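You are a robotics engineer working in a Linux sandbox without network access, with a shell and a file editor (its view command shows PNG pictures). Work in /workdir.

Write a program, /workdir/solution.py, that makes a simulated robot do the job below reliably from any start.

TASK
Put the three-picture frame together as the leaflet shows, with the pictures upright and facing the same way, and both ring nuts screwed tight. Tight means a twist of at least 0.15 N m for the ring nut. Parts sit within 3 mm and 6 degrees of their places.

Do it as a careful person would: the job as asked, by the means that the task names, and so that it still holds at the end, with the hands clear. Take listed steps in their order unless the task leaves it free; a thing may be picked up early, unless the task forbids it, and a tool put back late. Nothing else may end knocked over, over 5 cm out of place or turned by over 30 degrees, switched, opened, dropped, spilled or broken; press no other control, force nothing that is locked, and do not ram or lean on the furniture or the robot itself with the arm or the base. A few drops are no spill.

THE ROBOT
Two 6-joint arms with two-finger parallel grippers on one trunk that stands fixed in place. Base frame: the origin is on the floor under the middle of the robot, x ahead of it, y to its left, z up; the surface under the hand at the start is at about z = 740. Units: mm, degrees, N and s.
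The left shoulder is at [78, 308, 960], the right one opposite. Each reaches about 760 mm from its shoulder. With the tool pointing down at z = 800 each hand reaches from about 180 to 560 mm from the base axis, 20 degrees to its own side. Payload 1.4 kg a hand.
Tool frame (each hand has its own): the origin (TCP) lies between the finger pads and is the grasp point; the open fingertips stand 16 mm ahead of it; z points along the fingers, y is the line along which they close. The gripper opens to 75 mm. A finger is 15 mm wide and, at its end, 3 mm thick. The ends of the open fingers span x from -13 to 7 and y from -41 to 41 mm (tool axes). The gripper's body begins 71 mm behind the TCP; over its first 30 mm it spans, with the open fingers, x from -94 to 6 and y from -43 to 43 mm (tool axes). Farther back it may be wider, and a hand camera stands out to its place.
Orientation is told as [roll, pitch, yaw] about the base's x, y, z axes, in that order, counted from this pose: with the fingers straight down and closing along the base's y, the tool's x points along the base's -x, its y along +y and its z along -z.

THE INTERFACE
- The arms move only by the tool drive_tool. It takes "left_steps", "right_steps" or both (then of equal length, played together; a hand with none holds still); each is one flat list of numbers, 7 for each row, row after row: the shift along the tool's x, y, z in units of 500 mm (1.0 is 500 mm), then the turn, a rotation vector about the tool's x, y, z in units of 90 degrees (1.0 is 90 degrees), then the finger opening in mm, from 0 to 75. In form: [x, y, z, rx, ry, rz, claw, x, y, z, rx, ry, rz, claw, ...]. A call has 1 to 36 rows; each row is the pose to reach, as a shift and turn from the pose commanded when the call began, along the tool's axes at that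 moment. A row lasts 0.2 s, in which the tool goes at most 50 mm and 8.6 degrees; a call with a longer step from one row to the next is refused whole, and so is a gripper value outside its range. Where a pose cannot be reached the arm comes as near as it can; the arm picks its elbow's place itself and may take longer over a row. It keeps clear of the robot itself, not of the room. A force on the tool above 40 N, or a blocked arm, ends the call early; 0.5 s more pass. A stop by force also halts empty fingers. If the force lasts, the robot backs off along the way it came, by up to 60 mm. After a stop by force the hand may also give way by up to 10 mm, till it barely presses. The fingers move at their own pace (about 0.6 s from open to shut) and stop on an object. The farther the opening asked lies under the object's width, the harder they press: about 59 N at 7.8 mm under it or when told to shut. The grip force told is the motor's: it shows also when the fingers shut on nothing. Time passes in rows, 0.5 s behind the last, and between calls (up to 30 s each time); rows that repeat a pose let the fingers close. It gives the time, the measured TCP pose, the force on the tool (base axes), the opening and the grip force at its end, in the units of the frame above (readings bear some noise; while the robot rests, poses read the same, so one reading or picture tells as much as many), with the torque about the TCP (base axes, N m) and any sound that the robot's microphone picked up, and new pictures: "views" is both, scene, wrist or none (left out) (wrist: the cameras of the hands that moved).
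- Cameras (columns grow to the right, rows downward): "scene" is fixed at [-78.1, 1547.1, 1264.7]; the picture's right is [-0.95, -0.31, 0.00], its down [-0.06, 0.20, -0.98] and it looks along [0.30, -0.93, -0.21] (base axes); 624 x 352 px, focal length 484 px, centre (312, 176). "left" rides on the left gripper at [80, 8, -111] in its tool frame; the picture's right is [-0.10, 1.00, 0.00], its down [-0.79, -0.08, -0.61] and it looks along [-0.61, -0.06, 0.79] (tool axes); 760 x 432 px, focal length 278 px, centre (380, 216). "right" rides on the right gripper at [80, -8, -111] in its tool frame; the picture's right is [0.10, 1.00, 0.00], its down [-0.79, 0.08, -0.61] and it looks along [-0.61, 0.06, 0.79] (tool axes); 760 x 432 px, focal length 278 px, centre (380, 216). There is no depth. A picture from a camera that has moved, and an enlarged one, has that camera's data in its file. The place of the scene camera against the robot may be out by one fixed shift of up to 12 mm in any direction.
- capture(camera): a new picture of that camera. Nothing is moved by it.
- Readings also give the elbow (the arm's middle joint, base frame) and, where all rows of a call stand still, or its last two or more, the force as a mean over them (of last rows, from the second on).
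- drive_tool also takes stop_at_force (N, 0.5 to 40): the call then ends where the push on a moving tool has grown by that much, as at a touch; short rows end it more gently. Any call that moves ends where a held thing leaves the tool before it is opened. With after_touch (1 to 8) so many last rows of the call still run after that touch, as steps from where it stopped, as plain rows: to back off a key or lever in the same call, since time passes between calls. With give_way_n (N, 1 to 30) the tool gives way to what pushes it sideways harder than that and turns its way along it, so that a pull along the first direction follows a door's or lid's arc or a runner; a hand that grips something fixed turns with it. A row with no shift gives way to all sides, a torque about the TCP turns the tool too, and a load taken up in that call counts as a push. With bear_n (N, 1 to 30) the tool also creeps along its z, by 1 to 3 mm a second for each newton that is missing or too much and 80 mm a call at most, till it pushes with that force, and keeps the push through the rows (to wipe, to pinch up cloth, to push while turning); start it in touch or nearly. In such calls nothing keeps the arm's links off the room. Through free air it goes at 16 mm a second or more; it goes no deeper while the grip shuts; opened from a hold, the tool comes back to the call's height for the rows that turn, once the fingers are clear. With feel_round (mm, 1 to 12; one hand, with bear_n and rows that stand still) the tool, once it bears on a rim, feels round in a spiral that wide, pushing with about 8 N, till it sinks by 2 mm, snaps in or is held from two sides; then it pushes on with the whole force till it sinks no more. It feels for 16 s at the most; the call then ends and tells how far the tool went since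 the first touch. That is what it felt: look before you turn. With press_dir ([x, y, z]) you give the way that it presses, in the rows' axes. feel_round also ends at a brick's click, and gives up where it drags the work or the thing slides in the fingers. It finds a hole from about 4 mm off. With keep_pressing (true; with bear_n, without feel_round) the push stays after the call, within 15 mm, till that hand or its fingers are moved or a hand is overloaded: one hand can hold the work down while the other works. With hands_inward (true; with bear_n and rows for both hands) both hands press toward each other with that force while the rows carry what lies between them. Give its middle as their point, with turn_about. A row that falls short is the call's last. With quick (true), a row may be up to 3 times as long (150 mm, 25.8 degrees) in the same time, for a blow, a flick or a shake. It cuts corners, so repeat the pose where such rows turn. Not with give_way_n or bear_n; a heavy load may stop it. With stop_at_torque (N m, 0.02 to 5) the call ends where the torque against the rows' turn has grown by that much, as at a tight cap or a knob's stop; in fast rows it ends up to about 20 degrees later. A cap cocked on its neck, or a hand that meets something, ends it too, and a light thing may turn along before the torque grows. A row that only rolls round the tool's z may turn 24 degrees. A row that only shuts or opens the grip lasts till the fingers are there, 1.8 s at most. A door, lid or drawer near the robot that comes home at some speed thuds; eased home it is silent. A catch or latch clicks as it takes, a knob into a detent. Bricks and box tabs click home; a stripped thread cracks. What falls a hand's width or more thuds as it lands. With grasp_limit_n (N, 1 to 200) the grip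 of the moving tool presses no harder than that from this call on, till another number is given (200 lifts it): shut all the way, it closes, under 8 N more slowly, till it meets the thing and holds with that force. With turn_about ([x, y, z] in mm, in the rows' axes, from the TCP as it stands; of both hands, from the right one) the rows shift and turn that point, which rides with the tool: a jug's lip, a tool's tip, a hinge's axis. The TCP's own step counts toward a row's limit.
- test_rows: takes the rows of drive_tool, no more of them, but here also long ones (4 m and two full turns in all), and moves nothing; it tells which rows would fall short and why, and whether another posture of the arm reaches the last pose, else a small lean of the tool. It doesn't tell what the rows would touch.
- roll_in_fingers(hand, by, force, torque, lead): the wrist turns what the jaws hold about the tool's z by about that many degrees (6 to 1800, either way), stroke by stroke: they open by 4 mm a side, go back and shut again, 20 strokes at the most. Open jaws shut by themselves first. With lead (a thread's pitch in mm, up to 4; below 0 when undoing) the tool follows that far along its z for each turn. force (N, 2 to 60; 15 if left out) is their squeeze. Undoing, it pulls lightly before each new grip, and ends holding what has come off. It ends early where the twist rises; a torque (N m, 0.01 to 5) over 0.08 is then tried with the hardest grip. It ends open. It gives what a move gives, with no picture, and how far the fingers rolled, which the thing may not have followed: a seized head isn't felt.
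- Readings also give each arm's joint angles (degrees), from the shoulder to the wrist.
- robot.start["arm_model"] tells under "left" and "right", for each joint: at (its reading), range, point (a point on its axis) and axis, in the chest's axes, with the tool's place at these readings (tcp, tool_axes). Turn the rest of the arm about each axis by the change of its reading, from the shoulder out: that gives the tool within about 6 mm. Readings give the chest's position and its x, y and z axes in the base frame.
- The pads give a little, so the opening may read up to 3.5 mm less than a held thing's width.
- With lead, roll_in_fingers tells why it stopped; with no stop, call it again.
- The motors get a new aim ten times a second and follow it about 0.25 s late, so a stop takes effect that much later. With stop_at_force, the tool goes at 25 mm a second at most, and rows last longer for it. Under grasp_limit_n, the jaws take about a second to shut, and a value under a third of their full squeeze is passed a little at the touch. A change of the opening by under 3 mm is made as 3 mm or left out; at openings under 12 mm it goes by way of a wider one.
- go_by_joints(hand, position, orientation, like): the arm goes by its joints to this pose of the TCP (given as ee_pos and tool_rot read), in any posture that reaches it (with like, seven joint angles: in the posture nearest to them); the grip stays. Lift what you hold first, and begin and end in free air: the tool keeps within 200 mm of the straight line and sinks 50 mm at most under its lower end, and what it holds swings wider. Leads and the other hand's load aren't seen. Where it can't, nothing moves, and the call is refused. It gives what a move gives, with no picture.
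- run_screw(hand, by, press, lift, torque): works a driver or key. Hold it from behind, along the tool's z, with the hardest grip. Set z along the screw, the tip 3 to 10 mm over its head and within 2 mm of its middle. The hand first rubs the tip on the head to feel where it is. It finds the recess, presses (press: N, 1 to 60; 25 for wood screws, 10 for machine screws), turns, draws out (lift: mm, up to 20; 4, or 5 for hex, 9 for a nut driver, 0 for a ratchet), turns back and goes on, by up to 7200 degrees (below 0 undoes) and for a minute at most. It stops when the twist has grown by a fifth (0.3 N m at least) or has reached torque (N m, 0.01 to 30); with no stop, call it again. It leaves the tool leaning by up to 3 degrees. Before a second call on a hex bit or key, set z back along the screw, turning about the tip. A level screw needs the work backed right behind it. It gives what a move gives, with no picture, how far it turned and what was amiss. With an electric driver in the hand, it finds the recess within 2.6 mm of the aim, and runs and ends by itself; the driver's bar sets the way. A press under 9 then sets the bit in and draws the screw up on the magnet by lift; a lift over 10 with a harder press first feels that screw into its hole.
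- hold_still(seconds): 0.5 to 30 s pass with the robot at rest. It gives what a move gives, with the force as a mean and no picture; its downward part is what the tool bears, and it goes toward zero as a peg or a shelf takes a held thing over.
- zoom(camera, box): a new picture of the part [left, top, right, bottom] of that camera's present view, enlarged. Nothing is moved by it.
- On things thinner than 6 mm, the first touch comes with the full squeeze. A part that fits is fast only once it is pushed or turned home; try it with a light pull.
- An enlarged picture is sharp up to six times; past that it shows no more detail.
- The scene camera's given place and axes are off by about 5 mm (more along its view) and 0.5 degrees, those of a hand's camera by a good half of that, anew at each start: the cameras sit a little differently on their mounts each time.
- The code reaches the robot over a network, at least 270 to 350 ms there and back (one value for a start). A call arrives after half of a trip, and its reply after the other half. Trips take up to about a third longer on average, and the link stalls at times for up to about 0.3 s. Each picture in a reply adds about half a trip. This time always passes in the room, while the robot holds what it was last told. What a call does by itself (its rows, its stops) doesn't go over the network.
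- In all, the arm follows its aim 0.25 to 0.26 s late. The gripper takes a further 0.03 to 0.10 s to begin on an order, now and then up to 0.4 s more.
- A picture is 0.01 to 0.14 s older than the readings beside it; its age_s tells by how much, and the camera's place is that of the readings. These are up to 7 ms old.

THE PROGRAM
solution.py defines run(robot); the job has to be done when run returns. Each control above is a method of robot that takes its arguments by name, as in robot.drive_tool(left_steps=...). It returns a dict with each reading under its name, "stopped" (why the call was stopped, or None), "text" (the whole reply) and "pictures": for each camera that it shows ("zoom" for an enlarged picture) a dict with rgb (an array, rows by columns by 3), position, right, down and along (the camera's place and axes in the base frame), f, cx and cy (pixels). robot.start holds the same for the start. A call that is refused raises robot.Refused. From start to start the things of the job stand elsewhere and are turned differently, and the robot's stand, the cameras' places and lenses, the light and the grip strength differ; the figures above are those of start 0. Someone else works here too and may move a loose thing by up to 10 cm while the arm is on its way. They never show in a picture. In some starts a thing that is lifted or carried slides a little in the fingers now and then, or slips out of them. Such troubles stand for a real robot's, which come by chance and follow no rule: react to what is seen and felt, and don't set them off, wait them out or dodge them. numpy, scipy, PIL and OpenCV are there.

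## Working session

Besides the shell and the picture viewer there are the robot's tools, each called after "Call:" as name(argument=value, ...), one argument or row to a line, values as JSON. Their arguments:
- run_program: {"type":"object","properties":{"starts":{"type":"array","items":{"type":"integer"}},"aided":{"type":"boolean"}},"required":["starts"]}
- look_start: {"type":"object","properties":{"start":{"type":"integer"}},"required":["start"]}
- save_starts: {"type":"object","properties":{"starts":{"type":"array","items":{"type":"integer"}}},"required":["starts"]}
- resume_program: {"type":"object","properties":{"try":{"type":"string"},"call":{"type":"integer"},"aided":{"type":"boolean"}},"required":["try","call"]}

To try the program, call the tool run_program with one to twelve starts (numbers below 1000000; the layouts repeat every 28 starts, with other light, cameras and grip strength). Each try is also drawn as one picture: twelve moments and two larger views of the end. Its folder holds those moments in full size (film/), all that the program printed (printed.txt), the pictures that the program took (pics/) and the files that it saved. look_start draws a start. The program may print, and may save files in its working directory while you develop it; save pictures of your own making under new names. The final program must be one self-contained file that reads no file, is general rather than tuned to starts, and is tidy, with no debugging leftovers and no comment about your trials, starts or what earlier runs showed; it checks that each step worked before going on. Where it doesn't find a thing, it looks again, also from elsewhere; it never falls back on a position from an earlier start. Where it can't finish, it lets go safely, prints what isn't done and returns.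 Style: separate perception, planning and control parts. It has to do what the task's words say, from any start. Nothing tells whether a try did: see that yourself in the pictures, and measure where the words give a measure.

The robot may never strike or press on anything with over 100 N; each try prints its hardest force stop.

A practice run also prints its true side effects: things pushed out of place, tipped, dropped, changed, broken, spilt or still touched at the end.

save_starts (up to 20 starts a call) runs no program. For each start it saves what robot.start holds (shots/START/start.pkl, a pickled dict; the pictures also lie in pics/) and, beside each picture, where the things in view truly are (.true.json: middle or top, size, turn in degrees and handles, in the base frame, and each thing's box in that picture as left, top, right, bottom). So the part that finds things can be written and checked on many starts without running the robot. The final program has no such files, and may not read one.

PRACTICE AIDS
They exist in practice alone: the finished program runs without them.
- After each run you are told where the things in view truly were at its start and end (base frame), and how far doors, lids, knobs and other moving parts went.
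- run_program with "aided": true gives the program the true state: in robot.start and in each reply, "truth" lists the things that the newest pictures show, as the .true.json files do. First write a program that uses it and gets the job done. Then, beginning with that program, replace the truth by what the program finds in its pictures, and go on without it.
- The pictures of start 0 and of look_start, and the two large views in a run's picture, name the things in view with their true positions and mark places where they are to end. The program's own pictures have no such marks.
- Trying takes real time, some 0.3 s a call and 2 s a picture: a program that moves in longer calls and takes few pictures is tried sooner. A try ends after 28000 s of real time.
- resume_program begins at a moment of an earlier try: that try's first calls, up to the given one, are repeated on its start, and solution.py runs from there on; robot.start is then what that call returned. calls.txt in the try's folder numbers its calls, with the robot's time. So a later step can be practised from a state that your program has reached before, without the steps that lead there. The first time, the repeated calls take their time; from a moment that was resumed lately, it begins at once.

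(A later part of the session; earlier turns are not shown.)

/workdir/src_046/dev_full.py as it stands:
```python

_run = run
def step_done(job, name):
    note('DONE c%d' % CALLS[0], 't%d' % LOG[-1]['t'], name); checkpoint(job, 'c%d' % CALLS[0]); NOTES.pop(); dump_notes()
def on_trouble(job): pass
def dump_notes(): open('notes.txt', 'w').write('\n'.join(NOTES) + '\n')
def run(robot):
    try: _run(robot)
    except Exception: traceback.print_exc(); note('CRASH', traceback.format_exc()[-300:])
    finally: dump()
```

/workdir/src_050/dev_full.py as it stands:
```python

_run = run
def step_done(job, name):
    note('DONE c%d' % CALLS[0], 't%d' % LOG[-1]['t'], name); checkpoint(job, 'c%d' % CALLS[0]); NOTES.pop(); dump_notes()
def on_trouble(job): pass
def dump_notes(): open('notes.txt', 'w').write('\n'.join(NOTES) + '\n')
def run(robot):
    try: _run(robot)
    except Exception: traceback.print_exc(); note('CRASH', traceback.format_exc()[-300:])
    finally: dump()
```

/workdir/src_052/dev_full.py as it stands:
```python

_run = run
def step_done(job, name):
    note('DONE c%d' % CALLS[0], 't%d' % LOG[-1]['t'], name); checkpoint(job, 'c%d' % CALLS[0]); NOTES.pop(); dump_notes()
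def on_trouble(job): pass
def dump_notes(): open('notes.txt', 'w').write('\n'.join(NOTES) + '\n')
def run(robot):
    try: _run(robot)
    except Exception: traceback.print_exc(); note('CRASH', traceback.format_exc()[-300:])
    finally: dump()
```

```bash
cd /workdir && W=170 ./nt 052_start131 | awk '/DONE.*picture 1/{f=1} f{print} /PECK c383/{exit}' | grep -v '^D v\|ORIENT' | sed -n '1,110p'
```

```text
DONE c252 t473 picture 1
move picture 2.82 right lean 40 5.00 [414.32 150.15 830.96] True
  near [-0.12 -1.48 -0.92 0.32 0.32 -0.08]
take picture right miss [0.58 0.09 -0.05 0.01 0.25 -0.10] width 4.00
  view [-0.03 0.80 -0.59] [218.45 -128.53 -137.03] q [46.76 52.52 41.42 55.05 64.67 -36.27]
  mouth [0.45 39.60 76.00] [-0.21 121.75 75.99]
  level [-0.36 0.19 -0.30] [-0.00 -0.05 0.03 -0.25 -0.06 -0.05]
  aim 0 [-0.73 -2.07 -0.25 -1.92] h 7.6 [-0.29 0.22 -0.29]
  aim 1 [1.95 0.09 1.71 0.20] h 9.1 [-0.05 -0.50 0.28]
  aim 2 [-0.29 0.19 -0.40 0.30] h 4.1 [-0.31 -0.02 0.17]
  aim 3 [-0.15 -1.64 0.02 -1.53] h 11.5 [0.19 -0.43 -0.05]
  aim 4 [-3.38 -3.06 -3.32 -2.92] h 2.6 [-0.58 0.53 0.05]
  aim 5 [0.10 -0.22 0.10 -0.13] h 6.8 [-0.03 -0.03 0.07]
  PECK c281 [-0.63 -1.27 -2.14] [-0.62 -1.28 -3.23]
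  grooves [0.54 -5.77 -1.74] [-0.25 6.53 -2.72] [0.60 0.49] [-0.10 -0.49]
  grooves [0.51 -5.70 -1.95] [-0.38 6.58 -2.97] [0.57 0.62] [-0.10 -0.45]
  mouth [0.80 39.46 75.99] [-0.67 121.82 76.00]
  level [-0.32 -0.08 -0.11] [0.06 -0.06 -0.08 -0.14 -0.03 0.03]
  aim 0 [-1.41 -1.61 -0.98 -1.46] h 11.2 [-0.13 -0.12 -0.24]
  aim 1 [0.37 0.65 0.15 0.77] h 8.4 [-0.13 -0.49 0.27]
  aim 2 [-2.07 -1.46 -2.08 -1.29] h 4.2 [-0.67 0.11 0.13]
  aim 3 [-0.47 -1.46 -0.38 -1.30] h 7.9 [-0.39 -0.15 0.05]
  aim 4 [0.15 0.58 0.05 0.68] h 6.2 [-0.18 -0.36 0.17]
  aim 5 [-0.32 -0.54 -0.32 -0.42] h 8.1 [-0.17 -0.36 0.09]
  aim 6 [0.69 0.33 0.67 0.43] h 7.1 [-0.05 -0.51 0.09]
  aim 7 [-1.49 -0.39 -1.65 -0.27] h 10.2 [-0.04 -0.48 0.22]
  aim 8 [0.73 -0.97 0.78 -0.86] h 7.6 [-0.09 -0.42 0.05]
  aim 9 [-0.96 0.08 -1.12 0.19] h 6.7 [-0.22 -0.26 0.22]
  aim 10 [0.45 -0.60 0.38 -0.50] h 5.6 [-0.19 -0.35 0.13]
  PECK c309 [-0.16 -1.17 0.48] [-0.29 -1.18 -0.44]
  grooves [0.44 -5.35 -0.84] [0.20 7.69 -1.97] [1.00 0.53] [-0.16 -0.64]
  grooves [0.73 -5.54 -0.93] [0.26 8.07 -2.08] [1.52 0.51] [-0.04 -0.77]
  mouth [0.63 38.61 75.96] [-0.96 121.72 76.00]
  level [-0.05 -0.15 -0.13] [0.05 0.13 -0.85 0.73 -0.02 -0.03]
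  aim 0 [-1.46 -1.91 -1.12 -1.74] h 10.4 [-0.21 -0.16 -0.16]
  aim 1 [-2.16 -1.05 -2.03 -0.87] h 7.3 [-0.56 0.11 0.03]
  aim 2 [1.79 0.49 2.18 0.61] h 9.1 [-0.03 -0.39 -0.23]
  aim 3 [-2.77 -2.26 -2.53 -2.05] h 3.7 [-0.96 0.53 -0.05]
  aim 4 [3.09 2.97 2.82 3.05] h 12.0 [0.37 -1.00 0.29]
  aim 5 [-0.26 -0.53 -0.56 -0.39] h 11.4 [-0.11 -0.54 0.36]
  aim 6 [0.36 0.19 0.15 0.34] h 7.7 [-0.42 -0.29 0.30]
  PECK c331 [3.19 3.32 -0.34] [2.85 3.30 -1.00]
  grooves [-2.45 -8.96 -0.46] [-1.47 5.58 -1.27] [0.69 0.66] [-1.49 0.18]
  mouth [0.80 39.42 75.98] [0.04 123.93 75.98]
  level [1.09 -0.79 0.08] [0.05 0.06 0.04 -0.25 -0.06 0.04]
  aim 0 [1.42 2.61 1.35 2.65] h 15.7 [0.98 -0.72 0.10]
  aim 1 [-1.05 -0.72 -1.00 -0.66] h 2.8 [-0.15 0.38 0.01]
  aim 2 [-3.73 -3.38 -3.63 -3.25] h 1.7 [-0.62 0.80 0.01]
  aim 3 [0.32 1.09 0.37 1.13] h 9.7 [0.46 -0.30 0.00]
  aim 4 [-0.45 -2.89 -0.05 -2.75] h 8.1 [-0.26 0.31 -0.23]
  aim 5 [2.29 1.98 2.48 2.02] h 7.4 [0.31 -0.24 -0.12]
  aim 6 [-1.36 -0.85 -1.22 -0.75] h 7.1 [-0.12 0.16 -0.03]
  aim 7 [-0.26 0.29 -0.43 0.36] h 8.8 [0.24 -0.23 0.20]
  PECK c351 [1.22 1.21 2.50] [0.95 1.21 2.36]
  grooves [-1.30 -8.41 2.63] [-1.53 3.95 2.48] [0.63 0.44] [-0.12 -0.40]
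  mouth [0.68 39.45 75.98] [-0.56 121.84 76.00]
  level [0.03 0.37 -0.60] [0.05 0.10 -0.60 0.28 -0.06 -0.31]
  aim 0 [-1.89 -0.69 -0.97 -0.56] h 7.3 [-0.18 0.29 -0.66]
  aim 1 [0.05 -1.95 -0.04 -1.82] h 4.0 [-0.53 -0.22 0.18]
  aim 2 [-0.53 -1.26 -0.90 -1.12] h 5.5 [-0.44 -0.38 0.41]
  aim 3 [1.02 0.92 0.84 1.03] h 12.0 [0.20 -0.84 0.23]
  aim 4 [1.48 1.49 1.22 1.54] h 7.7 [0.21 -0.71 0.27]
  aim 5 [-1.29 -1.65 -1.52 -1.52] h 7.5 [-0.25 -0.32 0.29]
  aim 6 [1.94 1.90 1.67 1.95] h 10.9 [0.50 -1.03 0.27]
  aim 7 [-2.06 -2.24 -2.28 -2.10] h 3.5 [-0.59 0.04 0.29]
  aim 8 [1.61 1.37 1.42 1.44] h 11.8 [0.42 -1.01 0.22]
  aim 9 [-0.89 -0.69 -1.18 -0.57] h 7.0 [-0.23 -0.35 0.33]
  aim 10 [1.08 1.17 0.82 1.25] h 10.3 [0.20 -0.87 0.29]
  aim 11 [-0.93 -0.99 -1.07 -0.86] h 7.6 [-0.29 -0.38 0.22]
  aim 12 [1.87 2.13 1.60 2.19] h 8.3 [0.18 -0.82 0.27]
  aim 13 [-1.01 -1.34 -1.19 -1.21] h 5.5 [-0.38 -0.29 0.25]
  aim 14 [-0.35 -1.01 -0.49 -0.92] h 5.7 [-0.14 -0.37 0.19]
  aim 15 [-0.70 -0.60 -0.42 -0.47] h 11.0 [0.01 -0.39 -0.13]
  PECK c383 [-0.33 0.32 -4.21] [-0.15 0.31 -5.46]
```

```bash
cd /workdir && ./mk.sh src/dev_truth.py src/dev_full.py && rm -rf src_054 && cp -r src src_054
```

```text
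(no output)
```

Call:
run_program(
  starts=[140,142,144,145,146,148,150,151,153,154],
  aided=true,
)

```text
start 140: the program ran to its end; ended at 1850 s after 886 calls; force stops 0; side effects: none; picture: runs/054_start140/film.png
truly, at the start (base frame, mm): grooved post middle [358.0, 239.0, 788.0], turned -96.0 degrees; grooved post middle [349.0, 149.0, 788.0], turned -96.0 degrees; grooved post middle [427.0, 232.0, 788.0], turned -96.0 degrees; grooved post middle [418.0, 142.0, 788.0], turned -96.0 degrees; small flower picture middle [439.0, -479.0, 780.0], turned -92.0 degrees; small elephant picture middle [339.0, -477.0, 780.0], turned -92.0 degrees; small fish picture middle [539.0, -482.0, 780.0], turned -92.0 degrees; head rail middle [442.0, -381.0, 753.0], turned -2.0 degrees; ring nut middle [597.0, 177.0, 751.0], turned -161.0 degrees; ring nut middle [535.0, 88.0, 751.0], turned -138.0 degrees; foot rail middle [465.0, -130.0, 815.0], turned -90.0 degrees; frame holder middle [465.0, -130.0, 753.0], turned -90.0 degrees; small picture tray middle [440.0, -443.0, 749.0], turned -92.0 degrees; frame post tray middle [452.0, 179.0, 748.0], turned -96.0 degrees; picture frame leaflet middle [754.0, -179.0, 873.0], turned -96.0 degrees
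truly, at the end (base frame, mm): grooved post middle [465.0, -8.0, 810.0], turned 90.0 degrees; grooved post middle [465.0, -170.0, 810.0], turned -90.0 degrees; grooved post middle [465.0, -90.0, 810.0], turned -90.0 degrees; grooved post middle [465.0, -251.0, 810.0], turned -90.0 degrees; small flower picture middle [465.0, -49.0, 812.0], turned -90.0 degrees; small elephant picture middle [465.0, -130.0, 812.0], turned -90.0 degrees; small fish picture middle [465.0, -210.0, 812.0], turned -90.0 degrees; head rail middle [465.0, -130.0, 856.0], turned 90.0 degrees; ring nut middle [466.0, 11.0, 882.0], turned 25.0 degrees; ring nut middle [464.0, -271.0, 882.0], turned 104.0 degrees; small picture tray middle [440.0, -443.0, 749.0], turned -92.0 degrees; frame post tray middle [452.0, 177.0, 748.0], turned -96.0 degrees; foot rail middle [465.0, -130.0, 815.0], turned -90.0 degrees; frame holder middle [465.0, -130.0, 753.0], turned -90.0 degrees
Trouble: the left arm was stopped: stopped in row 5 (left hand): the held thing left the tool; the commanded pose is now the measured one.
The frame is put together.

start 142: the program ran to its end; ended at 1674 s after 831 calls; force stops 0; side effects: none; picture: runs/054_start142/film.png
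truly, at the start (base frame, mm): grooved post middle [302.0, 237.0, 788.0], turned -92.0 degrees; grooved post middle [298.0, 147.0, 788.0], turned -92.0 degrees; grooved post middle [372.0, 234.0, 788.0], turned -92.0 degrees; grooved post middle [368.0, 144.0, 788.0], turned -92.0 degrees; small flower picture middle [405.0, -495.0, 780.0], turned -84.0 degrees; small elephant picture middle [306.0, -505.0, 780.0], turned -84.0 degrees; small fish picture middle [505.0, -485.0, 780.0], turned -84.0 degrees; head rail middle [396.0, -397.0, 753.0], turned 6.0 degrees; ring nut middle [493.0, 162.0, 751.0], turned -165.0 degrees; ring nut middle [527.0, 235.0, 751.0], turned 62.0 degrees; foot rail middle [415.0, -130.0, 815.0], turned -90.0 degrees; frame holder middle [415.0, -130.0, 753.0], turned -90.0 degrees; frame post tray middle [400.0, 183.0, 748.0], turned -92.0 degrees; small picture tray middle [402.0, -459.0, 749.0], turned -84.0 degrees
truly, at the end (base frame, mm): grooved post middle [415.0, -8.0, 810.0], turned 90.0 degrees; grooved post middle [415.0, -170.0, 810.0], turned -90.0 degrees; grooved post middle [415.0, -89.0, 810.0], turned 90.0 degrees; grooved post middle [415.0, -251.0, 810.0], turned 90.0 degrees; small flower picture middle [415.0, -49.0, 812.0], turned -90.0 degrees; small elephant picture middle [415.0, -129.0, 812.0], turned -90.0 degrees; small fish picture middle [415.0, -210.0, 812.0], turned -90.0 degrees; head rail middle [415.0, -129.0, 856.0], turned 90.0 degrees; ring nut middle [415.0, -271.0, 882.0], turned 50.0 degrees; ring nut middle [416.0, 11.0, 882.0], turned -59.0 degrees; small picture tray middle [402.0, -459.0, 749.0], turned -84.0 degrees; frame post tray middle [399.0, 183.0, 748.0], turned -92.0 degrees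; foot rail middle [415.0, -130.0, 815.0], turned -90.0 degrees; frame holder middle [415.0, -130.0, 753.0], turned -90.0 degrees
The frame is put together.

start 144: the program ran to its end; ended at 1888 s after 973 calls; force stops 0; side effects: none; picture: runs/054_start144/film.png
truly, at the start (base frame, mm): grooved post middle [377.0, 236.0, 788.0], turned -94.0 degrees; grooved post middle [371.0, 146.0, 788.0], turned -94.0 degrees; grooved post middle [447.0, 231.0, 788.0], turned -94.0 degrees; grooved post middle [441.0, 141.0, 788.0], turned -94.0 degrees; small flower picture middle [471.0, -499.0, 780.0], turned -94.0 degrees; small elephant picture middle [371.0, -492.0, 780.0], turned -94.0 degrees; small fish picture middle [571.0, -506.0, 780.0], turned -94.0 degrees; head rail middle [478.0, -401.0, 753.0], turned -4.0 degrees; ring nut middle [589.0, 130.0, 751.0], turned -65.0 degrees; ring nut middle [572.0, 195.0, 751.0], turned -30.0 degrees; small picture tray middle [473.0, -463.0, 749.0], turned -94.0 degrees; frame post tray middle [473.0, 179.0, 748.0], turned -94.0 degrees
truly, at the end (base frame, mm): grooved post middle [515.0, -8.0, 810.0], turned -91.0 degrees; grooved post middle [515.0, -251.0, 810.0], turned -90.0 degrees; grooved post middle [515.0, -89.0, 810.0], turned -90.0 degrees; grooved post middle [515.0, -170.0, 810.0], turned -90.0 degrees; small flower picture middle [515.0, -49.0, 812.0], turned -90.0 degrees; small elephant picture middle [514.0, -130.0, 812.0], turned -90.0 degrees; small fish picture middle [514.0, -210.0, 812.0], turned -90.0 degrees; head rail middle [515.0, -129.0, 856.0], turned 90.0 degrees; ring nut middle [516.0, 12.0, 882.0], turned 15.0 degrees; ring nut middle [514.0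, -270.0, 882.0], turned 125.0 degrees; small picture tray middle [473.0, -463.0, 749.0], turned -94.0 degrees; frame post tray middle [473.0, 179.0, 748.0], turned -94.0 degrees
Trouble: the head rail is not where it was.
Trouble: the right arm was stopped: stopped in row 22 (right hand): the held thing left the tool; the commanded pose is now the measured one.
The frame is put together.

start 145: the program ran to its end; ended at 2321 s after 1319 calls; force stops 0; side effects: none; picture: runs/054_start145/film.png
truly, at the start (base frame, mm): grooved post middle [345.0, 340.0, 788.0], turned -96.0 degrees; grooved post middle [336.0, 250.0, 788.0], turned -96.0 degrees; grooved post middle [415.0, 332.0, 788.0], turned -96.0 degrees; grooved post middle [405.0, 243.0, 788.0], turned -96.0 degrees; small flower picture middle [447.0, -385.0, 780.0], turned -92.0 degrees; small elephant picture middle [347.0, -382.0, 780.0], turned -92.0 degrees; small fish picture middle [547.0, -388.0, 780.0], turned -92.0 degrees; head rail middle [450.0, -287.0, 753.0], turned -2.0 degrees; ring nut middle [539.0, 260.0, 751.0], turned -100.0 degrees; ring nut middle [590.0, 293.0, 754.0], turned 64.0 degrees; small picture tray middle [448.0, -349.0, 749.0], turned -92.0 degrees; frame post tray middle [439.0, 279.0, 748.0], turned -96.0 degrees
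truly, at the end (base frame, mm): grooved post middle [466.0, 92.0, 810.0], turned 90.0 degrees; grooved post middle [465.0, -70.0, 810.0], turned 90.0 degrees; grooved post middle [466.0, 11.0, 810.0], turned -90.0 degrees; grooved post middle [465.0, -151.0, 810.0], turned 90.0 degrees; small flower picture middle [466.0, 51.0, 812.0], turned -90.0 degrees; small elephant picture middle [465.0, -29.0, 812.0], turned -90.0 degrees; small fish picture middle [465.0, -111.0, 812.0], turned -90.0 degrees; head rail middle [465.0, -29.0, 856.0], turned 90.0 degrees; ring nut middle [466.0, 112.0, 882.0], turned -157.0 degrees; ring nut middle [465.0, -170.0, 882.0], turned -23.0 degrees; small picture tray middle [448.0, -349.0, 749.0], turned -92.0 degrees; frame post tray middle [440.0, 279.0, 748.0], turned -96.0 degrees
Trouble: the picture does not go into the grooves.
Trouble: the ring nut has slipped out of the fingers.
Trouble: the left arm was stopped: stopped in row 4 (left hand): the held thing left the tool; the commanded pose is now the measured one.
The frame is put together.

start 146: the program ran to its end; ended at 1992 s after 1072 calls; force stops 0; side effects: none; picture: runs/054_start146/film.png
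truly, at the start (base frame, mm): grooved post middle [370.0, 390.0, 788.0], turned -90.0 degrees; grooved post middle [370.0, 300.0, 788.0], turned -90.0 degrees; grooved post middle [440.0, 390.0, 788.0], turned -90.0 degrees; grooved post middle [440.0, 300.0, 788.0], turned -90.0 degrees; small flower picture middle [527.0, -349.0, 780.0], turned -90.0 degrees; small elephant picture middle [427.0, -349.0, 780.0], turned -90.0 degrees; small fish picture middle [627.0, -349.0, 780.0], turned -90.0 degrees; head rail middle [526.0, -251.0, 753.0], turned 0.0 degrees; ring nut middle [561.0, 300.0, 751.0], turned 177.0 degrees; ring nut middle [592.0, 348.0, 751.0], turned 8.0 degrees; small picture tray middle [526.0, -313.0, 749.0], turned -90.0 degrees; frame post tray middle [470.0, 340.0, 748.0], turned -90.0 degrees
truly, at the end (base frame, mm): grooved post middle [515.0, 60.0, 810.0], turned -90.0 degrees; grooved post middle [515.0, 141.0, 810.0], turned -89.0 degrees; grooved post middle [515.0, -21.0, 810.0], turned 90.0 degrees; grooved post middle [515.0, -102.0, 810.0], turned 90.0 degrees; small flower picture middle [516.0, 100.0, 812.0], turned -90.0 degrees; small elephant picture middle [516.0, 19.0, 812.0], turned -90.0 degrees; small fish picture middle [515.0, -61.0, 812.0], turned -90.0 degrees; head rail middle [515.0, 19.0, 856.0], turned 90.0 degrees; ring nut middle [515.0, -121.0, 882.0], turned 119.0 degrees; ring nut middle [515.0, 161.0, 882.0], turned -42.0 degrees; frame post tray middle [470.0, 340.0, 748.0], turned -90.0 degrees; small picture tray middle [526.0, -313.0, 749.0], turned -90.0 degrees
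Trouble: the head rail is not seen where it should be.
Trouble: the head rail is not seen where it should be.
Trouble: the head rail is not seen where it should be.
Trouble: the head rail is not seen where it should be.
Trouble: the head rail is not seen where it should be.
Trouble: the head rail is not seen where it should be.
Trouble: the head rail is not seen where it should be.
Trouble: the head rail is not seen where it should be.
Trouble: the head rail is not seen where it should be.
The frame is put together.

start 148: the program ran to its end; ended at 1698 s after 856 calls; force stops 0; side effects: none; picture: runs/054_start148/film.png
truly, at the start (base frame, mm): grooved post middle [324.0, 297.0, 788.0], turned -92.0 degrees; grooved post middle [320.0, 207.0, 788.0], turned -92.0 degrees; grooved post middle [394.0, 294.0, 788.0], turned -92.0 degrees; grooved post middle [390.0, 204.0, 788.0], turned -92.0 degrees; small flower picture middle [420.0, -431.0, 780.0], turned -92.0 degrees; small elephant picture middle [320.0, -428.0, 780.0], turned -92.0 degrees; small fish picture middle [520.0, -435.0, 780.0], turned -92.0 degrees; head rail middle [424.0, -333.0, 753.0], turned -2.0 degrees; ring nut middle [518.0, 157.0, 751.0], turned -115.0 degrees; ring nut middle [651.0, 279.0, 746.0], turned 24.0 degrees; foot rail middle [465.0, -80.0, 815.0], turned -90.0 degrees; frame holder middle [465.0, -80.0, 753.0], turned -90.0 degrees; small picture tray middle [422.0, -395.0, 749.0], turned -92.0 degrees; frame post tray middle [422.0, 243.0, 748.0], turned -92.0 degrees; picture frame leaflet middle [728.0, -89.0, 873.0], turned -84.0 degrees
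truly, at the end (base frame, mm): grooved post middle [465.0, 42.0, 810.0], turned -90.0 degrees; grooved post middle [465.0, -120.0, 810.0], turned 90.0 degrees; grooved post middle [465.0, -39.0, 810.0], turned 90.0 degrees; grooved post middle [465.0, -201.0, 810.0], turned -90.0 degrees; small flower picture middle [466.0, 1.0, 812.0], turned -90.0 degrees; small elephant picture middle [465.0, -80.0, 812.0], turned -90.0 degrees; small fish picture middle [465.0, -160.0, 812.0], turned -90.0 degrees; head rail middle [465.0, -80.0, 856.0], turned 90.0 degrees; ring nut middle [464.0, -221.0, 882.0], turned -46.0 degrees; ring nut middle [466.0, 61.0, 882.0], turned 24.0 degrees; small picture tray middle [422.0, -395.0, 749.0], turned -92.0 degrees; frame post tray middle [422.0, 243.0, 748.0], turned -92.0 degrees
The frame is put together.

start 150: the program ran to its end; ended at 1598 s after 826 calls; force stops 0; side effects: none; picture: runs/054_start150/film.png
truly, at the start (base frame, mm): grooved post middle [351.0, 401.0, 788.0], turned -89.0 degrees; grooved post middle [353.0, 311.0, 788.0], turned -89.0 degrees; grooved post middle [421.0, 402.0, 788.0], turned -89.0 degrees; grooved post middle [422.0, 312.0, 788.0], turned -89.0 degrees; small flower picture middle [438.0, -348.0, 780.0], turned -87.0 degrees; small elephant picture middle [338.0, -352.0, 780.0], turned -87.0 degrees; small fish picture middle [538.0, -344.0, 780.0], turned -87.0 degrees; head rail middle [434.0, -250.0, 753.0], turned 3.0 degrees; ring nut middle [562.0, 218.0, 746.0], turned -179.0 degrees; ring nut middle [539.0, 367.0, 751.0], turned -123.0 degrees; frame post tray middle [452.0, 353.0, 748.0], turned -89.0 degrees; small picture tray middle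 [437.0, -312.0, 749.0], turned -87.0 degrees; foot rail middle [465.0, 20.0, 815.0], turned -90.0 degrees; frame holder middle [465.0, 20.0, 753.0], turned -90.0 degrees
truly, at the end (base frame, mm): grooved post middle [465.0, -101.0, 810.0], turned 90.0 degrees; grooved post middle [465.0, 142.0, 810.0], turned 90.0 degrees; grooved post middle [465.0, -20.0, 810.0], turned -90.0 degrees; grooved post middle [465.0, 61.0, 810.0], turned -90.0 degrees; small flower picture middle [465.0, 101.0, 812.0], turned -90.0 degrees; small elephant picture middle [465.0, 20.0, 812.0], turned -90.0 degrees; small fish picture middle [464.0, -61.0, 812.0], turned -90.0 degrees; head rail middle [465.0, 21.0, 856.0], turned 90.0 degrees; ring nut middle [466.0, 161.0, 882.0], turned 58.0 degrees; ring nut middle [464.0, -121.0, 882.0], turned -11.0 degrees; frame post tray middle [452.0, 353.0, 748.0], turned -89.0 degrees; small picture tray middle [436.0, -312.0, 749.0], turned -87.0 degrees
The frame is put together.

start 151: the program ran to its end; ended at 1877 s after 1003 calls; force stops 0; side effects: none; picture: runs/054_start151/film.png
truly, at the start (base frame, mm): grooved post middle [404.0, 319.0, 788.0], turned -89.0 degrees; grooved post middle [406.0, 229.0, 788.0], turned -89.0 degrees; grooved post middle [474.0, 321.0, 788.0], turned -89.0 degrees; grooved post middle [476.0, 231.0, 788.0], turned -89.0 degrees; small flower picture middle [479.0, -392.0, 780.0], turned -84.0 degrees; small elephant picture middle [380.0, -401.0, 780.0], turned -84.0 degrees; small fish picture middle [579.0, -382.0, 780.0], turned -84.0 degrees; head rail middle [470.0, -294.0, 753.0], turned 6.0 degrees; ring nut middle [653.0, 322.0, 752.0], turned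 19.0 degrees; ring nut middle [576.0, 233.0, 763.0], turned -89.0 degrees; foot rail middle [515.0, -30.0, 815.0], turned -90.0 degrees; frame holder middle [515.0, -30.0, 753.0], turned -90.0 degrees; small picture tray middle [476.0, -356.0, 749.0], turned -84.0 degrees; frame post tray middle [505.0, 271.0, 748.0], turned -89.0 degrees
truly, at the end (base frame, mm): grooved post middle [516.0, 91.0, 810.0], turned -90.0 degrees; grooved post middle [515.0, -152.0, 810.0], turned 89.0 degrees; grooved post middle [516.0, 10.0, 810.0], turned -90.0 degrees; grooved post middle [515.0, -71.0, 810.0], turned -90.0 degrees; small flower picture middle [516.0, 50.0, 812.0], turned -90.0 degrees; small elephant picture middle [516.0, -31.0, 812.0], turned -90.0 degrees; small fish picture middle [515.0, -112.0, 812.0], turned -90.0 degrees; head rail middle [515.0, -31.0, 856.0], turned 90.0 degrees; ring nut middle [516.0, 111.0, 882.0], turned 43.0 degrees; ring nut middle [515.0, -171.0, 882.0], turned 114.0 degrees; small picture tray middle [476.0, -356.0, 749.0], turned -85.0 degrees; frame post tray middle [505.0, 271.0, 748.0], turned -89.0 degrees
Trouble: the right arm was stopped: stopped in row 29 (right hand): the held thing left the tool; the commanded pose is now the measured one.
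The frame is put together.

start 153: the program ran to its end; ended at 1646 s after 807 calls; force stops 0; side effects: none; picture: runs/054_start153/film.png
truly, at the start (base frame, mm): grooved post middle [349.0, 263.0, 788.0], turned -88.0 degrees; grooved post middle [352.0, 173.0, 788.0], turned -88.0 degrees; grooved post middle [419.0, 265.0, 788.0], turned -88.0 degrees; grooved post middle [422.0, 175.0, 788.0], turned -88.0 degrees; small flower picture middle [429.0, -426.0, 780.0], turned -90.0 degrees; small elephant picture middle [329.0, -426.0, 780.0], turned -90.0 degrees; small fish picture middle [529.0, -426.0, 780.0], turned -90.0 degrees; head rail middle [429.0, -328.0, 753.0], turned 0.0 degrees; ring nut middle [527.0, 153.0, 751.0], turned -43.0 degrees; ring nut middle [537.0, 216.0, 751.0], turned 41.0 degrees; foot rail middle [465.0, -80.0, 815.0], turned -90.0 degrees; frame holder middle [465.0, -80.0, 753.0], turned -90.0 degrees; frame post tray middle [451.0, 216.0, 748.0], turned -88.0 degrees; small picture tray middle [429.0, -390.0, 749.0], turned -90.0 degrees
truly, at the end (base frame, mm): grooved post middle [465.0, 42.0, 810.0], turned -89.0 degrees; grooved post middle [465.0, -120.0, 810.0], turned 90.0 degrees; grooved post middle [465.0, -39.0, 810.0], turned -90.0 degrees; grooved post middle [465.0, -201.0, 810.0], turned 90.0 degrees; small flower picture middle [466.0, 2.0, 812.0], turned -90.0 degrees; small elephant picture middle [465.0, -80.0, 812.0], turned -90.0 degrees; small fish picture middle [465.0, -161.0, 812.0], turned -90.0 degrees; head rail middle [465.0, -80.0, 856.0], turned 90.0 degrees; ring nut middle [466.0, 61.0, 882.0], turned 20.0 degrees; ring nut middle [465.0, -221.0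, 882.0], turned -31.0 degrees; small picture tray middle [429.0, -390.0, 749.0], turned -90.0 degrees; frame post tray middle [451.0, 216.0, 748.0], turned -88.0 degrees
The frame is put together.

start 154: the program ran to its end; ended at 1774 s after 938 calls; force stops 0; side effects: none; picture: runs/054_start154/film.png
truly, at the start (base frame, mm): grooved post middle [346.0, 419.0, 788.0], turned -94.0 degrees; grooved post middle [339.0, 329.0, 788.0], turned -94.0 degrees; grooved post middle [416.0, 413.0, 788.0], turned -94.0 degrees; grooved post middle [409.0, 324.0, 788.0], turned -94.0 degrees; small flower picture middle [448.0, -342.0, 780.0], turned -86.0 degrees; small elephant picture middle [348.0, -350.0, 780.0], turned -86.0 degrees; small fish picture middle [548.0, -334.0, 780.0], turned -86.0 degrees; head rail middle [440.0, -244.0, 753.0], turned 4.0 degrees; ring nut middle [514.0, 356.0, 751.0], turned 161.0 degrees; ring nut middle [633.0, 201.0, 746.0], turned 7.0 degrees; frame post tray middle [442.0, 361.0, 748.0], turned -94.0 degrees; small picture tray middle [445.0, -306.0, 749.0], turned -86.0 degrees; foot rail middle [465.0, 20.0, 815.0], turned -90.0 degrees; frame holder middle [465.0, 20.0, 753.0], turned -90.0 degrees
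truly, at the end (base frame, mm): grooved post middle [465.0, 60.0, 810.0], turned -90.0 degrees; grooved post middle [465.0, 142.0, 810.0], turned 90.0 degrees; grooved post middle [465.0, -21.0, 810.0], turned -90.0 degrees; grooved post middle [465.0, -102.0, 810.0], turned 90.0 degrees; small flower picture middle [466.0, 101.0, 812.0], turned -90.0 degrees; small elephant picture middle [465.0, 20.0, 812.0], turned -90.0 degrees; small fish picture middle [465.0, -61.0, 812.0], turned -90.0 degrees; head rail middle [465.0, 19.0, 856.0], turned 90.0 degrees; ring nut middle [465.0, -121.0, 882.0], turned 109.0 degrees; ring nut middle [465.0, 161.0, 882.0], turned -63.0 degrees; frame post tray middle [442.0, 361.0, 748.0], turned -94.0 degrees; small picture tray middle [445.0, -306.0, 749.0], turned -86.0 degrees
The frame is put together.
```

```bash
cd /workdir && awk '/DONE.*picture 3/{f=1} f{print} /DONE.*head rail/{exit}' runs/054_start146/notes.txt | grep -v 'ORIENT\|^D v\| post \|tray\|leaflet\|foot rail' | cut -c1-170 | head -90
```

```text
DONE c407 t628 picture 3
move head rail 1.65 right lean 20 34.00 [418.79 -47.00 739.99] False
  v464 r head rail z1.0 sup 0.96 34  [0.05 -0.71 -0.12 -0.21 0.05 0.03] sd [1.00 1.10 1.00 0.30 0.50 0.30] 0.1s
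  v465 r head rail z1.0 sup 0.92 28  [-0.09 0.11 0.25 -0.02 -0.01 -0.01] sd [0.40 1.10 0.70 0.30 0.50 0.20] 0.0s
  near [-0.52 0.54 -0.73 -0.16 -0.03 0.25]
take head rail right miss [0.03 1.14 0.17 -0.15 -0.01 0.26] width 33.40
  v466 r head rail z1.0 sup 0.86 15  [0.08 0.06 -0.19 0.19 -0.01 0.26] sd [0.30 1.20 1.10 1.60 0.40 0.40] 0.1s
  v467 r head rail z1.0 sup 0.80 15  [-0.03 0.12 0.18 0.35 0.00 0.14] sd [0.20 1.20 0.80 1.10 0.40 0.30] 0.0s
put down 5 [-0.18 1.06 -1.11]
  v468 r head rail z1.0 sup 0.88 34  [0.17 -0.23 0.98 -0.08 -0.00 0.11] sd [1.50 1.90 1.70 2.40 2.30 2.20] 0.1s
move head rail 0.97 left lean 40 34.00 [523.15 23.89 847.03] True
  v469 l head rail z1.0 sup 0.84 30  [-0.56 1.62 -0.12 0.18 0.31 -0.25] sd [1.60 2.30 1.70 0.70 2.20 0.40] 0.1s
  v470 l head rail z1.0 sup 0.78 35  [-0.40 1.43 0.27 0.08 0.30 -0.05] sd [0.70 2.30 0.80 0.40 2.20 0.20] 0.1s
  near [-0.28 -1.94 0.98 0.56 -0.04 -0.24]
take head rail left miss [0.76 0.89 0.34 0.27 -0.17 -0.37] width 33.40
  v471 l head rail z1.0 sup 0.77 31  [0.11 0.44 0.34 -0.09 0.19 -0.32] sd [0.40 1.20 1.30 1.60 0.40 0.40] 0.1s
  v472 l head rail z1.0 sup 0.51 32 LOST [0.64 -0.09 -1.25 -0.78 -0.10 -0.39] sd [0.20 1.10 0.50 0.50 0.40 0.20] 0.1s
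  v473 l head rail z1.0 sup 0.53 32 LOST [0.73 -1.30 -1.37 -0.83 -0.55 -0.40] sd [0.60 4.80 5.30 8.00 1.10 1.00] 0.1s
TROUBLE c436 the head rail is not seen where it should be
  v474 l head rail z1.0 sup 0.52 34 LOST [0.86 -2.36 -1.58 -0.94 -0.78 -0.45] sd [0.60 4.80 5.30 8.00 1.10 1.00] 0.1s
  v475 l head rail z1.0 sup 0.51 30 LOST [-0.87 1.64 -6.12 -3.46 0.59 0.33] sd [0.90 6.70 7.40 11.30 1.50 1.40] 0.1s
TROUBLE c439 the head rail is not seen where it should be
  v476 l head rail z1.0 sup 0.47 31 LOST [1.06 15.51 -0.80 -0.38 -0.58 -0.53] sd [0.90 6.70 7.40 11.30 1.50 1.40] 0.1s
  v477 l head rail z1.0 sup 0.68 28  [1.92 -10.95 -3.50 -9.47 0.11 -5.61] sd [1.10 8.20 9.10 13.90 1.80 1.70] 0.1s
  v478 l head rail z1.0 sup 0.60 34  [-0.45 -1.17 0.92 0.76 -0.06 0.36] sd [0.30 7.00 0.50 0.50 1.40 0.20] 0.1s
put down 5 [-0.06 0.36 -0.34]
  v498 l head rail z1.0 sup 0.99 30  [1.00 -0.89 -1.91 -0.10 -0.03 -0.12] sd [1.10 1.10 1.80 0.40 0.50 0.30] 0.1s
  v511 r head rail z1.0 sup 0.99 61  [1.21 -0.44 -1.87 -0.05 0.08 -0.00] sd [1.30 1.00 1.70 0.40 0.50 0.30] 0.1s
  v513 r head rail z1.0 sup 0.93 49  [-0.48 0.07 -1.12 -0.02 -0.00 0.20] sd [2.40 2.20 2.30 0.40 0.50 0.30] 0.2s
  v516 r head rail z1.0 sup 0.94 53  [-0.21 -0.32 0.03 -0.06 0.59 -0.14] sd [1.00 1.00 1.30 0.30 0.50 0.20] 0.1s
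move head rail 0.96 left lean 40 34.00 [523.31 24.72 847.04] True
  v518 l head rail z1.0 sup 0.82 32  [-0.79 -0.30 -1.15 0.02 0.03 -0.09] sd [1.60 1.50 1.50 0.40 0.50 0.30] 0.1s
  v519 l head rail z1.0 sup 0.77 35  [0.25 -0.69 -0.21 0.02 -0.04 -0.03] sd [0.50 1.50 0.80 0.30 0.50 0.20] 0.1s
  near [-0.76 0.13 0.25 0.33 -0.32 -0.16]
take head rail left miss [-0.00 -1.10 -1.12 0.09 0.09 -0.00] width 33.40
  v520 l head rail z1.0 sup 0.77 31  [-0.11 -0.43 0.23 -0.07 -0.05 -0.23] sd [0.40 1.20 1.30 1.60 0.40 0.40] 0.1s
  v521 l head rail z1.0 sup 0.55 32 LOST [-0.75 0.17 -1.50 0.96 0.12 -0.48] sd [0.20 1.10 0.50 0.50 0.40 0.20] 0.1s
  v522 l head rail z1.0 sup 0.52 32 LOST [-0.90 0.57 -1.67 1.00 0.67 -0.49] sd [0.70 4.90 5.30 8.00 1.10 1.00] 0.1s
TROUBLE c480 the head rail is not seen where it should be
  v523 l head rail z1.0 sup 0.52 32 LOST [-0.72 3.00 -1.39 0.92 0.76 -0.42] sd [0.70 5.00 5.30 8.00 1.10 1.00] 0.1s
  v524 l head rail z1.0 sup 0.55 32  [-0.82 0.57 -1.49 0.98 0.64 -0.50] sd [0.90 6.90 7.50 11.30 1.50 1.40] 0.1s
  v525 l head rail z1.0 sup 0.51 32 LOST [-0.14 6.02 -0.07 0.01 0.59 0.00] sd [0.30 5.80 0.70 0.60 1.30 0.20] 0.1s
  v526 l head rail z1.0 sup 0.50 30 LOST [-0.11 12.23 0.04 -0.15 0.98 0.11] sd [0.70 7.60 5.30 8.00 1.70 1.00] 0.1s
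TROUBLE c486 the head rail is not seen where it should be
  v527 l head rail z1.0 sup 0.51 30 LOST [-0.19 12.59 -0.07 -0.09 1.08 0.06] sd [0.70 7.60 5.30 8.00 1.70 1.00] 0.1s
  v528 l head rail z1.0 sup 0.47 30 LOST [0.05 -0.07 0.37 -0.34 -0.01 0.10] sd [1.00 9.00 7.50 11.30 1.90 1.40] 0.1s
  v548 l head rail z1.0 sup 0.99 30  [0.49 -0.73 -1.26 -0.04 0.01 -0.04] sd [1.20 1.10 1.80 0.40 0.50 0.30] 0.1s
  v561 r head rail z1.0 sup 0.99 61  [0.70 -0.14 -1.36 -0.03 0.04 -0.03] sd [1.30 0.90 1.80 0.40 0.50 0.30] 0.1s
  v563 r head rail z1.0 sup 0.94 49  [0.24 0.10 -0.93 -0.09 -0.10 0.25] sd [2.40 2.20 2.40 0.40 0.50 0.30] 0.2s
  v566 r head rail z1.0 sup 0.91 52  [-0.54 -0.39 0.27 -0.00 0.54 -0.13] sd [1.10 1.00 1.30 0.30 0.50 0.20] 0.1s
move head rail 0.95 left lean 40 34.00 [523.34 25.50 847.05] True
  v568 l head rail z1.0 sup 0.82 31  [-0.58 -0.58 -0.36 -0.04 0.00 -0.07] sd [1.60 1.60 1.50 0.40 0.50 0.30] 0.1s
  v569 l head rail z1.0 sup 0.80 35  [0.26 -0.31 -0.27 0.04 0.00 -0.03] sd [0.50 1.60 0.80 0.30 0.50 0.20] 0.1s
  near [0.46 1.09 -0.22 0.28 -0.20 -0.03]
take head rail left miss [-0.35 -0.24 -0.51 0.00 -0.47 -0.11] width 33.40
  v570 l head rail z1.0 sup 0.83 31  [-0.18 -0.22 0.64 -0.33 -0.05 -0.40] sd [0.40 1.20 1.20 1.60 0.40 0.40] 0.1s
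  v571 l head rail z1.0 sup 0.44 31 LOST [-0.00 -0.02 0.03 -0.02 -0.00 -0.01] sd [0.20 1.10 0.50 0.50 0.40 0.20] 0.1s
  v572 l head rail z1.0 sup 0.52 34 LOST [-0.77 0.80 -1.21 0.74 0.59 -0.44] sd [0.60 4.90 5.20 8.00 1.10 1.00] 0.1s
TROUBLE c527 the head rail is not seen where it should be
  v573 l head rail z1.0 sup 0.45 32 LOST [-0.86 0.80 -1.38 0.85 0.64 -0.51] sd [0.60 4.90 5.20 8.00 1.10 1.00] 0.1s
  v574 l head rail z1.0 sup 0.50 30 LOST [-0.96 -13.05 -1.09 0.56 0.43 -0.49] sd [0.90 6.90 7.40 11.30 1.50 1.40] 0.1s
TROUBLE c530 the head rail is not seen where it should be
  v575 l head rail z1.0 sup 0.53 32 LOST [-0.83 4.86 -1.33 0.92 0.90 -0.49] sd [0.90 6.90 7.40 11.30 1.50 1.40] 0.1s
  v576 l head rail z1.0 sup 0.61 32  [-0.91 3.45 -1.43 0.98 0.83 -0.55] sd [1.10 8.40 9.00 13.90 1.80 1.70] 0.1s
  v577 l head rail z1.0 sup 0.83 31  [0.57 -1.47 1.41 -0.98 0.29 0.45] sd [0.40 7.00 0.60 0.60 1.60 0.20] 0.1s
put down 5 [-2.02 0.27 -0.68]
  v597 l head rail z1.0 sup 0.99 30  [0.50 -0.60 -0.97 -0.02 -0.07 -0.06] sd [1.30 1.00 1.80 0.40 0.50 0.30] 0.1s
  v610 r head rail z1.0 sup 0.98 61  [0.29 -0.26 -0.66 -0.05 0.07 -0.12] sd [1.30 0.90 1.80 0.40 0.50 0.30] 0.1s
  v612 r head rail z1.0 sup 0.97 48  [-0.20 0.64 -0.90 0.10 -0.04 0.13] sd [2.40 2.20 2.40 0.40 0.50 0.30] 0.2s
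  v615 r head rail z1.0 sup 0.94 52  [-0.19 -0.28 0.17 0.06 0.52 -0.05] sd [1.10 1.00 1.30 0.30 0.50 0.20] 0.1s
move head rail 0.94 left lean 40 34.00 [523.21 26.22 847.07] True
  v617 l head rail z1.0 sup 0.81 30  [-0.38 -0.49 -0.38 0.04 0.00 -0.00] sd [1.60 1.70 1.50 0.40 0.50 0.30] 0.1s
  v618 l head rail z1.0 sup 0.81 35  [-0.03 -0.76 0.30 0.00 -0.04 -0.00] sd [0.50 1.70 0.80 0.30 0.50 0.20] 0.1s
  near [-1.14 2.24 0.16 0.21 -0.32 -0.03]
take head rail left miss [0.75 0.25 1.09 0.03 -0.43 -0.13] width 33.40
  v619 l head rail z1.0 sup 0.82 31  [-0.17 -0.15 -0.63 0.11 -0.03 -0.28] sd [0.40 1.20 1.20 1.60 0.40 0.40] 0.1s
  v620 l head rail z1.0 sup 0.35 31 LOST [-0.29 0.15 -2.10 1.26 -0.02 0.01] sd [0.20 1.10 0.50 0.50 0.40 0.20] 0.1s
  v621 l head rail z1.0 sup 0.53 31 LOST [-0.10 -1.64 -3.55 2.10 0.05 0.14] sd [0.60 4.80 5.20 8.00 1.10 1.00] 0.1s
TROUBLE c571 the head rail is not seen where it should be
  v622 l head rail z1.0 sup 0.54 32 LOST [0.24 4.24 -4.85 3.12 0.29 0.41] sd [0.60 4.80 5.20 8.00 1.10 1.00] 0.1s
  v623 l head rail z1.0 sup 0.55 31 LOST [-0.12 -3.08 -3.64 2.13 0.04 0.12] sd [0.90 6.80 7.40 11.30 1.50 1.40] 0.1s
TROUBLE c574 the head rail is not seen where it should be
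  v624 l head rail z1.0 sup 0.53 32 LOST [-0.14 -4.57 -3.74 2.18 0.01 0.10] sd [0.90 6.80 7.40 11.30 1.50 1.40] 0.1s
  v625 l head rail z1.0 sup 0.54 33 LOST [-0.59 1.47 -4.23 2.59 0.56 -0.11] sd [1.10 8.20 9.00 13.90 1.80 1.70] 0.1s
  v645 l head rail z1.0 sup 0.99 30  [1.80 -1.78 -1.56 0.07 0.01 0.07] sd [1.10 1.10 1.80 0.40 0.50 0.30] 0.1s
  v658 r head rail z1.0 sup 0.98 61  [1.15 -1.28 -1.17 -0.20 0.07 -0.10] sd [1.30 1.00 1.80 0.40 0.50 0.30] 0.1s
  v660 r head rail z1.0 sup 0.97 49  [0.44 -1.09 -0.32 0.17 -0.02 0.13] sd [2.40 2.30 2.40 0.40 0.50 0.30] 0.2s
  v663 r head rail z1.0 sup 0.89 52  [0.07 -0.71 0.47 0.04 0.57 -0.00] sd [1.10 1.00 1.30 0.30 0.50 0.20] 0.1s
move head rail 0.92 left lean 40 34.00 [523.01 26.74 847.06] True
  v665 l head rail z1.0 sup 0.75 32  [0.30 -0.58 -0.63 -0.09 -0.02 -0.06] sd [1.50 1.80 1.40 0.40 0.50 0.30] 0.1s
```

```bash
cd /workdir && for s in 140 144 145 151; do W=150 ./nt 054_start$s | grep -B7 -A3 'STOP\|slipped' | grep -v 'ORIENT\|^D v' ; echo; done
```

```text
SETTLED head rail 0.00 [-0.24 -0.04 0.42 -0.19 -0.04 0.18] ([466.0, -129.0, 856.0], 90.0, 0)
SETTLED head rail True [-0.11 0.00 0.52 0.00 -0.19 0.07] ([466.0, -129.0, 856.0], 90.0, 0)
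DONE c432 t801 the head rail
move ring nut 1.26 left lean 75 16.00 [464.79 179.44 756.22] False
  near [-1.86 1.49 -0.53 -0.01 -0.61 0.11]
take ring nut left miss [1.48 0.34 0.51 0.28 -0.02 0.06] width 14.50
STOP 446 stopped in row 5 (left hand): the held thing left the tool; the commanded pose is now the measured one
TROUBLE c447 the left arm was stopped: stopped in row 5 (left hand): the held thing left the tool; the commanded pose is now the measured one

move ring nut 1.19 left lean 75 16.00 [408.24 -134.23 751.32] False
  near [-0.38 -1.73 -0.84 0.27 0.11 -0.18]
take ring nut left miss [0.16 0.29 -0.49 0.14 -0.27 -0.12] width 14.40
put down 5 [2.45 -1.69 0.26]
move ring nut 0.37 right lean 73 24.00 [512.08 -276.45 868.16] True
  near [0.32 0.48 -0.94 0.40 -0.10 0.10]
take ring nut right miss [-0.16 -0.91 -0.68 0.32 -0.12 -0.08] width 22.80
STOP 527 stopped in row 22 (right hand): the held thing left the tool; the commanded pose is now the measured one
KEY 527 heard thud
TROUBLE c528 the right arm was stopped: stopped in row 22 (right hand): the held thing left the tool; the commanded pose is now the measured one

move ring nut 0.98 left lean 90 16.00 [364.35 35.13 751.29] False
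  near [-5.43 0.44 -2.61 0.29 -0.88 -0.01]
take ring nut left miss [3.59 0.37 0.45 0.40 0.31 -0.10] width 15.70
put down 5 [-3.20 2.03 0.51]
move ring nut 0.29 left lean 73 24.00 [467.85 -176.77 868.00] True
  near [0.24 -0.44 1.81 0.04 0.58 -0.05]
take ring nut left miss [-0.63 -0.29 0.64 -0.24 0.31 0.36] width 22.30
STOP 767 stopped in row 18 (left hand): the held thing left the tool; the commanded pose is now the measured one
  view [0.97 -0.22 -0.06] [60.10 263.49 -98.99] q [59.79 45.94 77.66 -3.72 137.33 25.05]
  level [-0.15 -0.43 -0.02] [0.04 0.58 -0.03 -0.28 0.10 -0.06]
TROUBLE c772 the ring nut has slipped out of the fingers
SETTLED ring nut 0.00 [0.00 0.00 0.00 0.00 0.00 0.00] ([671.0, -182.0, 747.0], -137.0, 99)
SETTLED ring nut 0.00 [0.00 0.00 0.00 0.00 0.00 0.00] ([671.0, -182.0, 747.0], -137.0, 99)
SETTLED ring nut 0.00 [0.00 0.00 0.00 0.00 0.00 0.00] ([671.0, -182.0, 747.0], -137.0, 99)
--
move ring nut 1.07 left lean 120 16.00 [468.55 275.55 756.09] False
  near [-0.24 -0.69 -3.48 0.03 -0.14 0.08]
take ring nut left miss [-0.82 -0.07 -0.61 0.36 -0.20 -0.34] width 15.40
put down 5 [0.71 0.03 1.17]
move ring nut 0.35 left lean 73 24.00 [469.65 -177.39 867.98] True
  near [0.08 -0.16 -0.69 0.02 -0.38 -0.31]
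take ring nut left miss [-0.93 1.49 0.08 -0.24 0.12 0.00] width 22.90
STOP 834 stopped in row 4 (left hand): the held thing left the tool; the commanded pose is now the measured one
TROUBLE c835 the left arm was stopped: stopped in row 4 (left hand): the held thing left the tool; the commanded pose is now the measured one
SETTLED ring nut 0.00 [0.00 0.00 0.00 0.00 0.00 0.00] ([671.0, -182.0, 747.0], -137.0, 99)
SETTLED ring nut 0.00 [0.00 0.00 0.00 0.00 0.00 0.00] ([671.0, -182.0, 747.0], -137.0, 99)

move ring nut 0.96 right lean 90 16.00 [401.18 -98.11 751.49] False
  near [-0.08 -0.57 0.44 -0.10 -0.05 -0.28]
take ring nut right miss [0.02 0.18 0.36 -0.03 -0.12 0.32] width 15.10
put down 5 [-1.44 -0.68 1.27]
move ring nut 0.27 right lean 73 24.00 [504.98 113.90 867.95] True
  near [0.05 1.74 -0.09 -0.02 0.60 -0.23]
take ring nut right miss [-1.02 0.06 -0.53 -0.15 0.55 -0.36] width 22.20
STOP 656 stopped in row 29 (right hand): the held thing left the tool; the commanded pose is now the measured one
KEY 656 heard thud
TROUBLE c657 the right arm was stopped: stopped in row 29 (right hand): the held thing left the tool; the commanded pose is now the measured one
```

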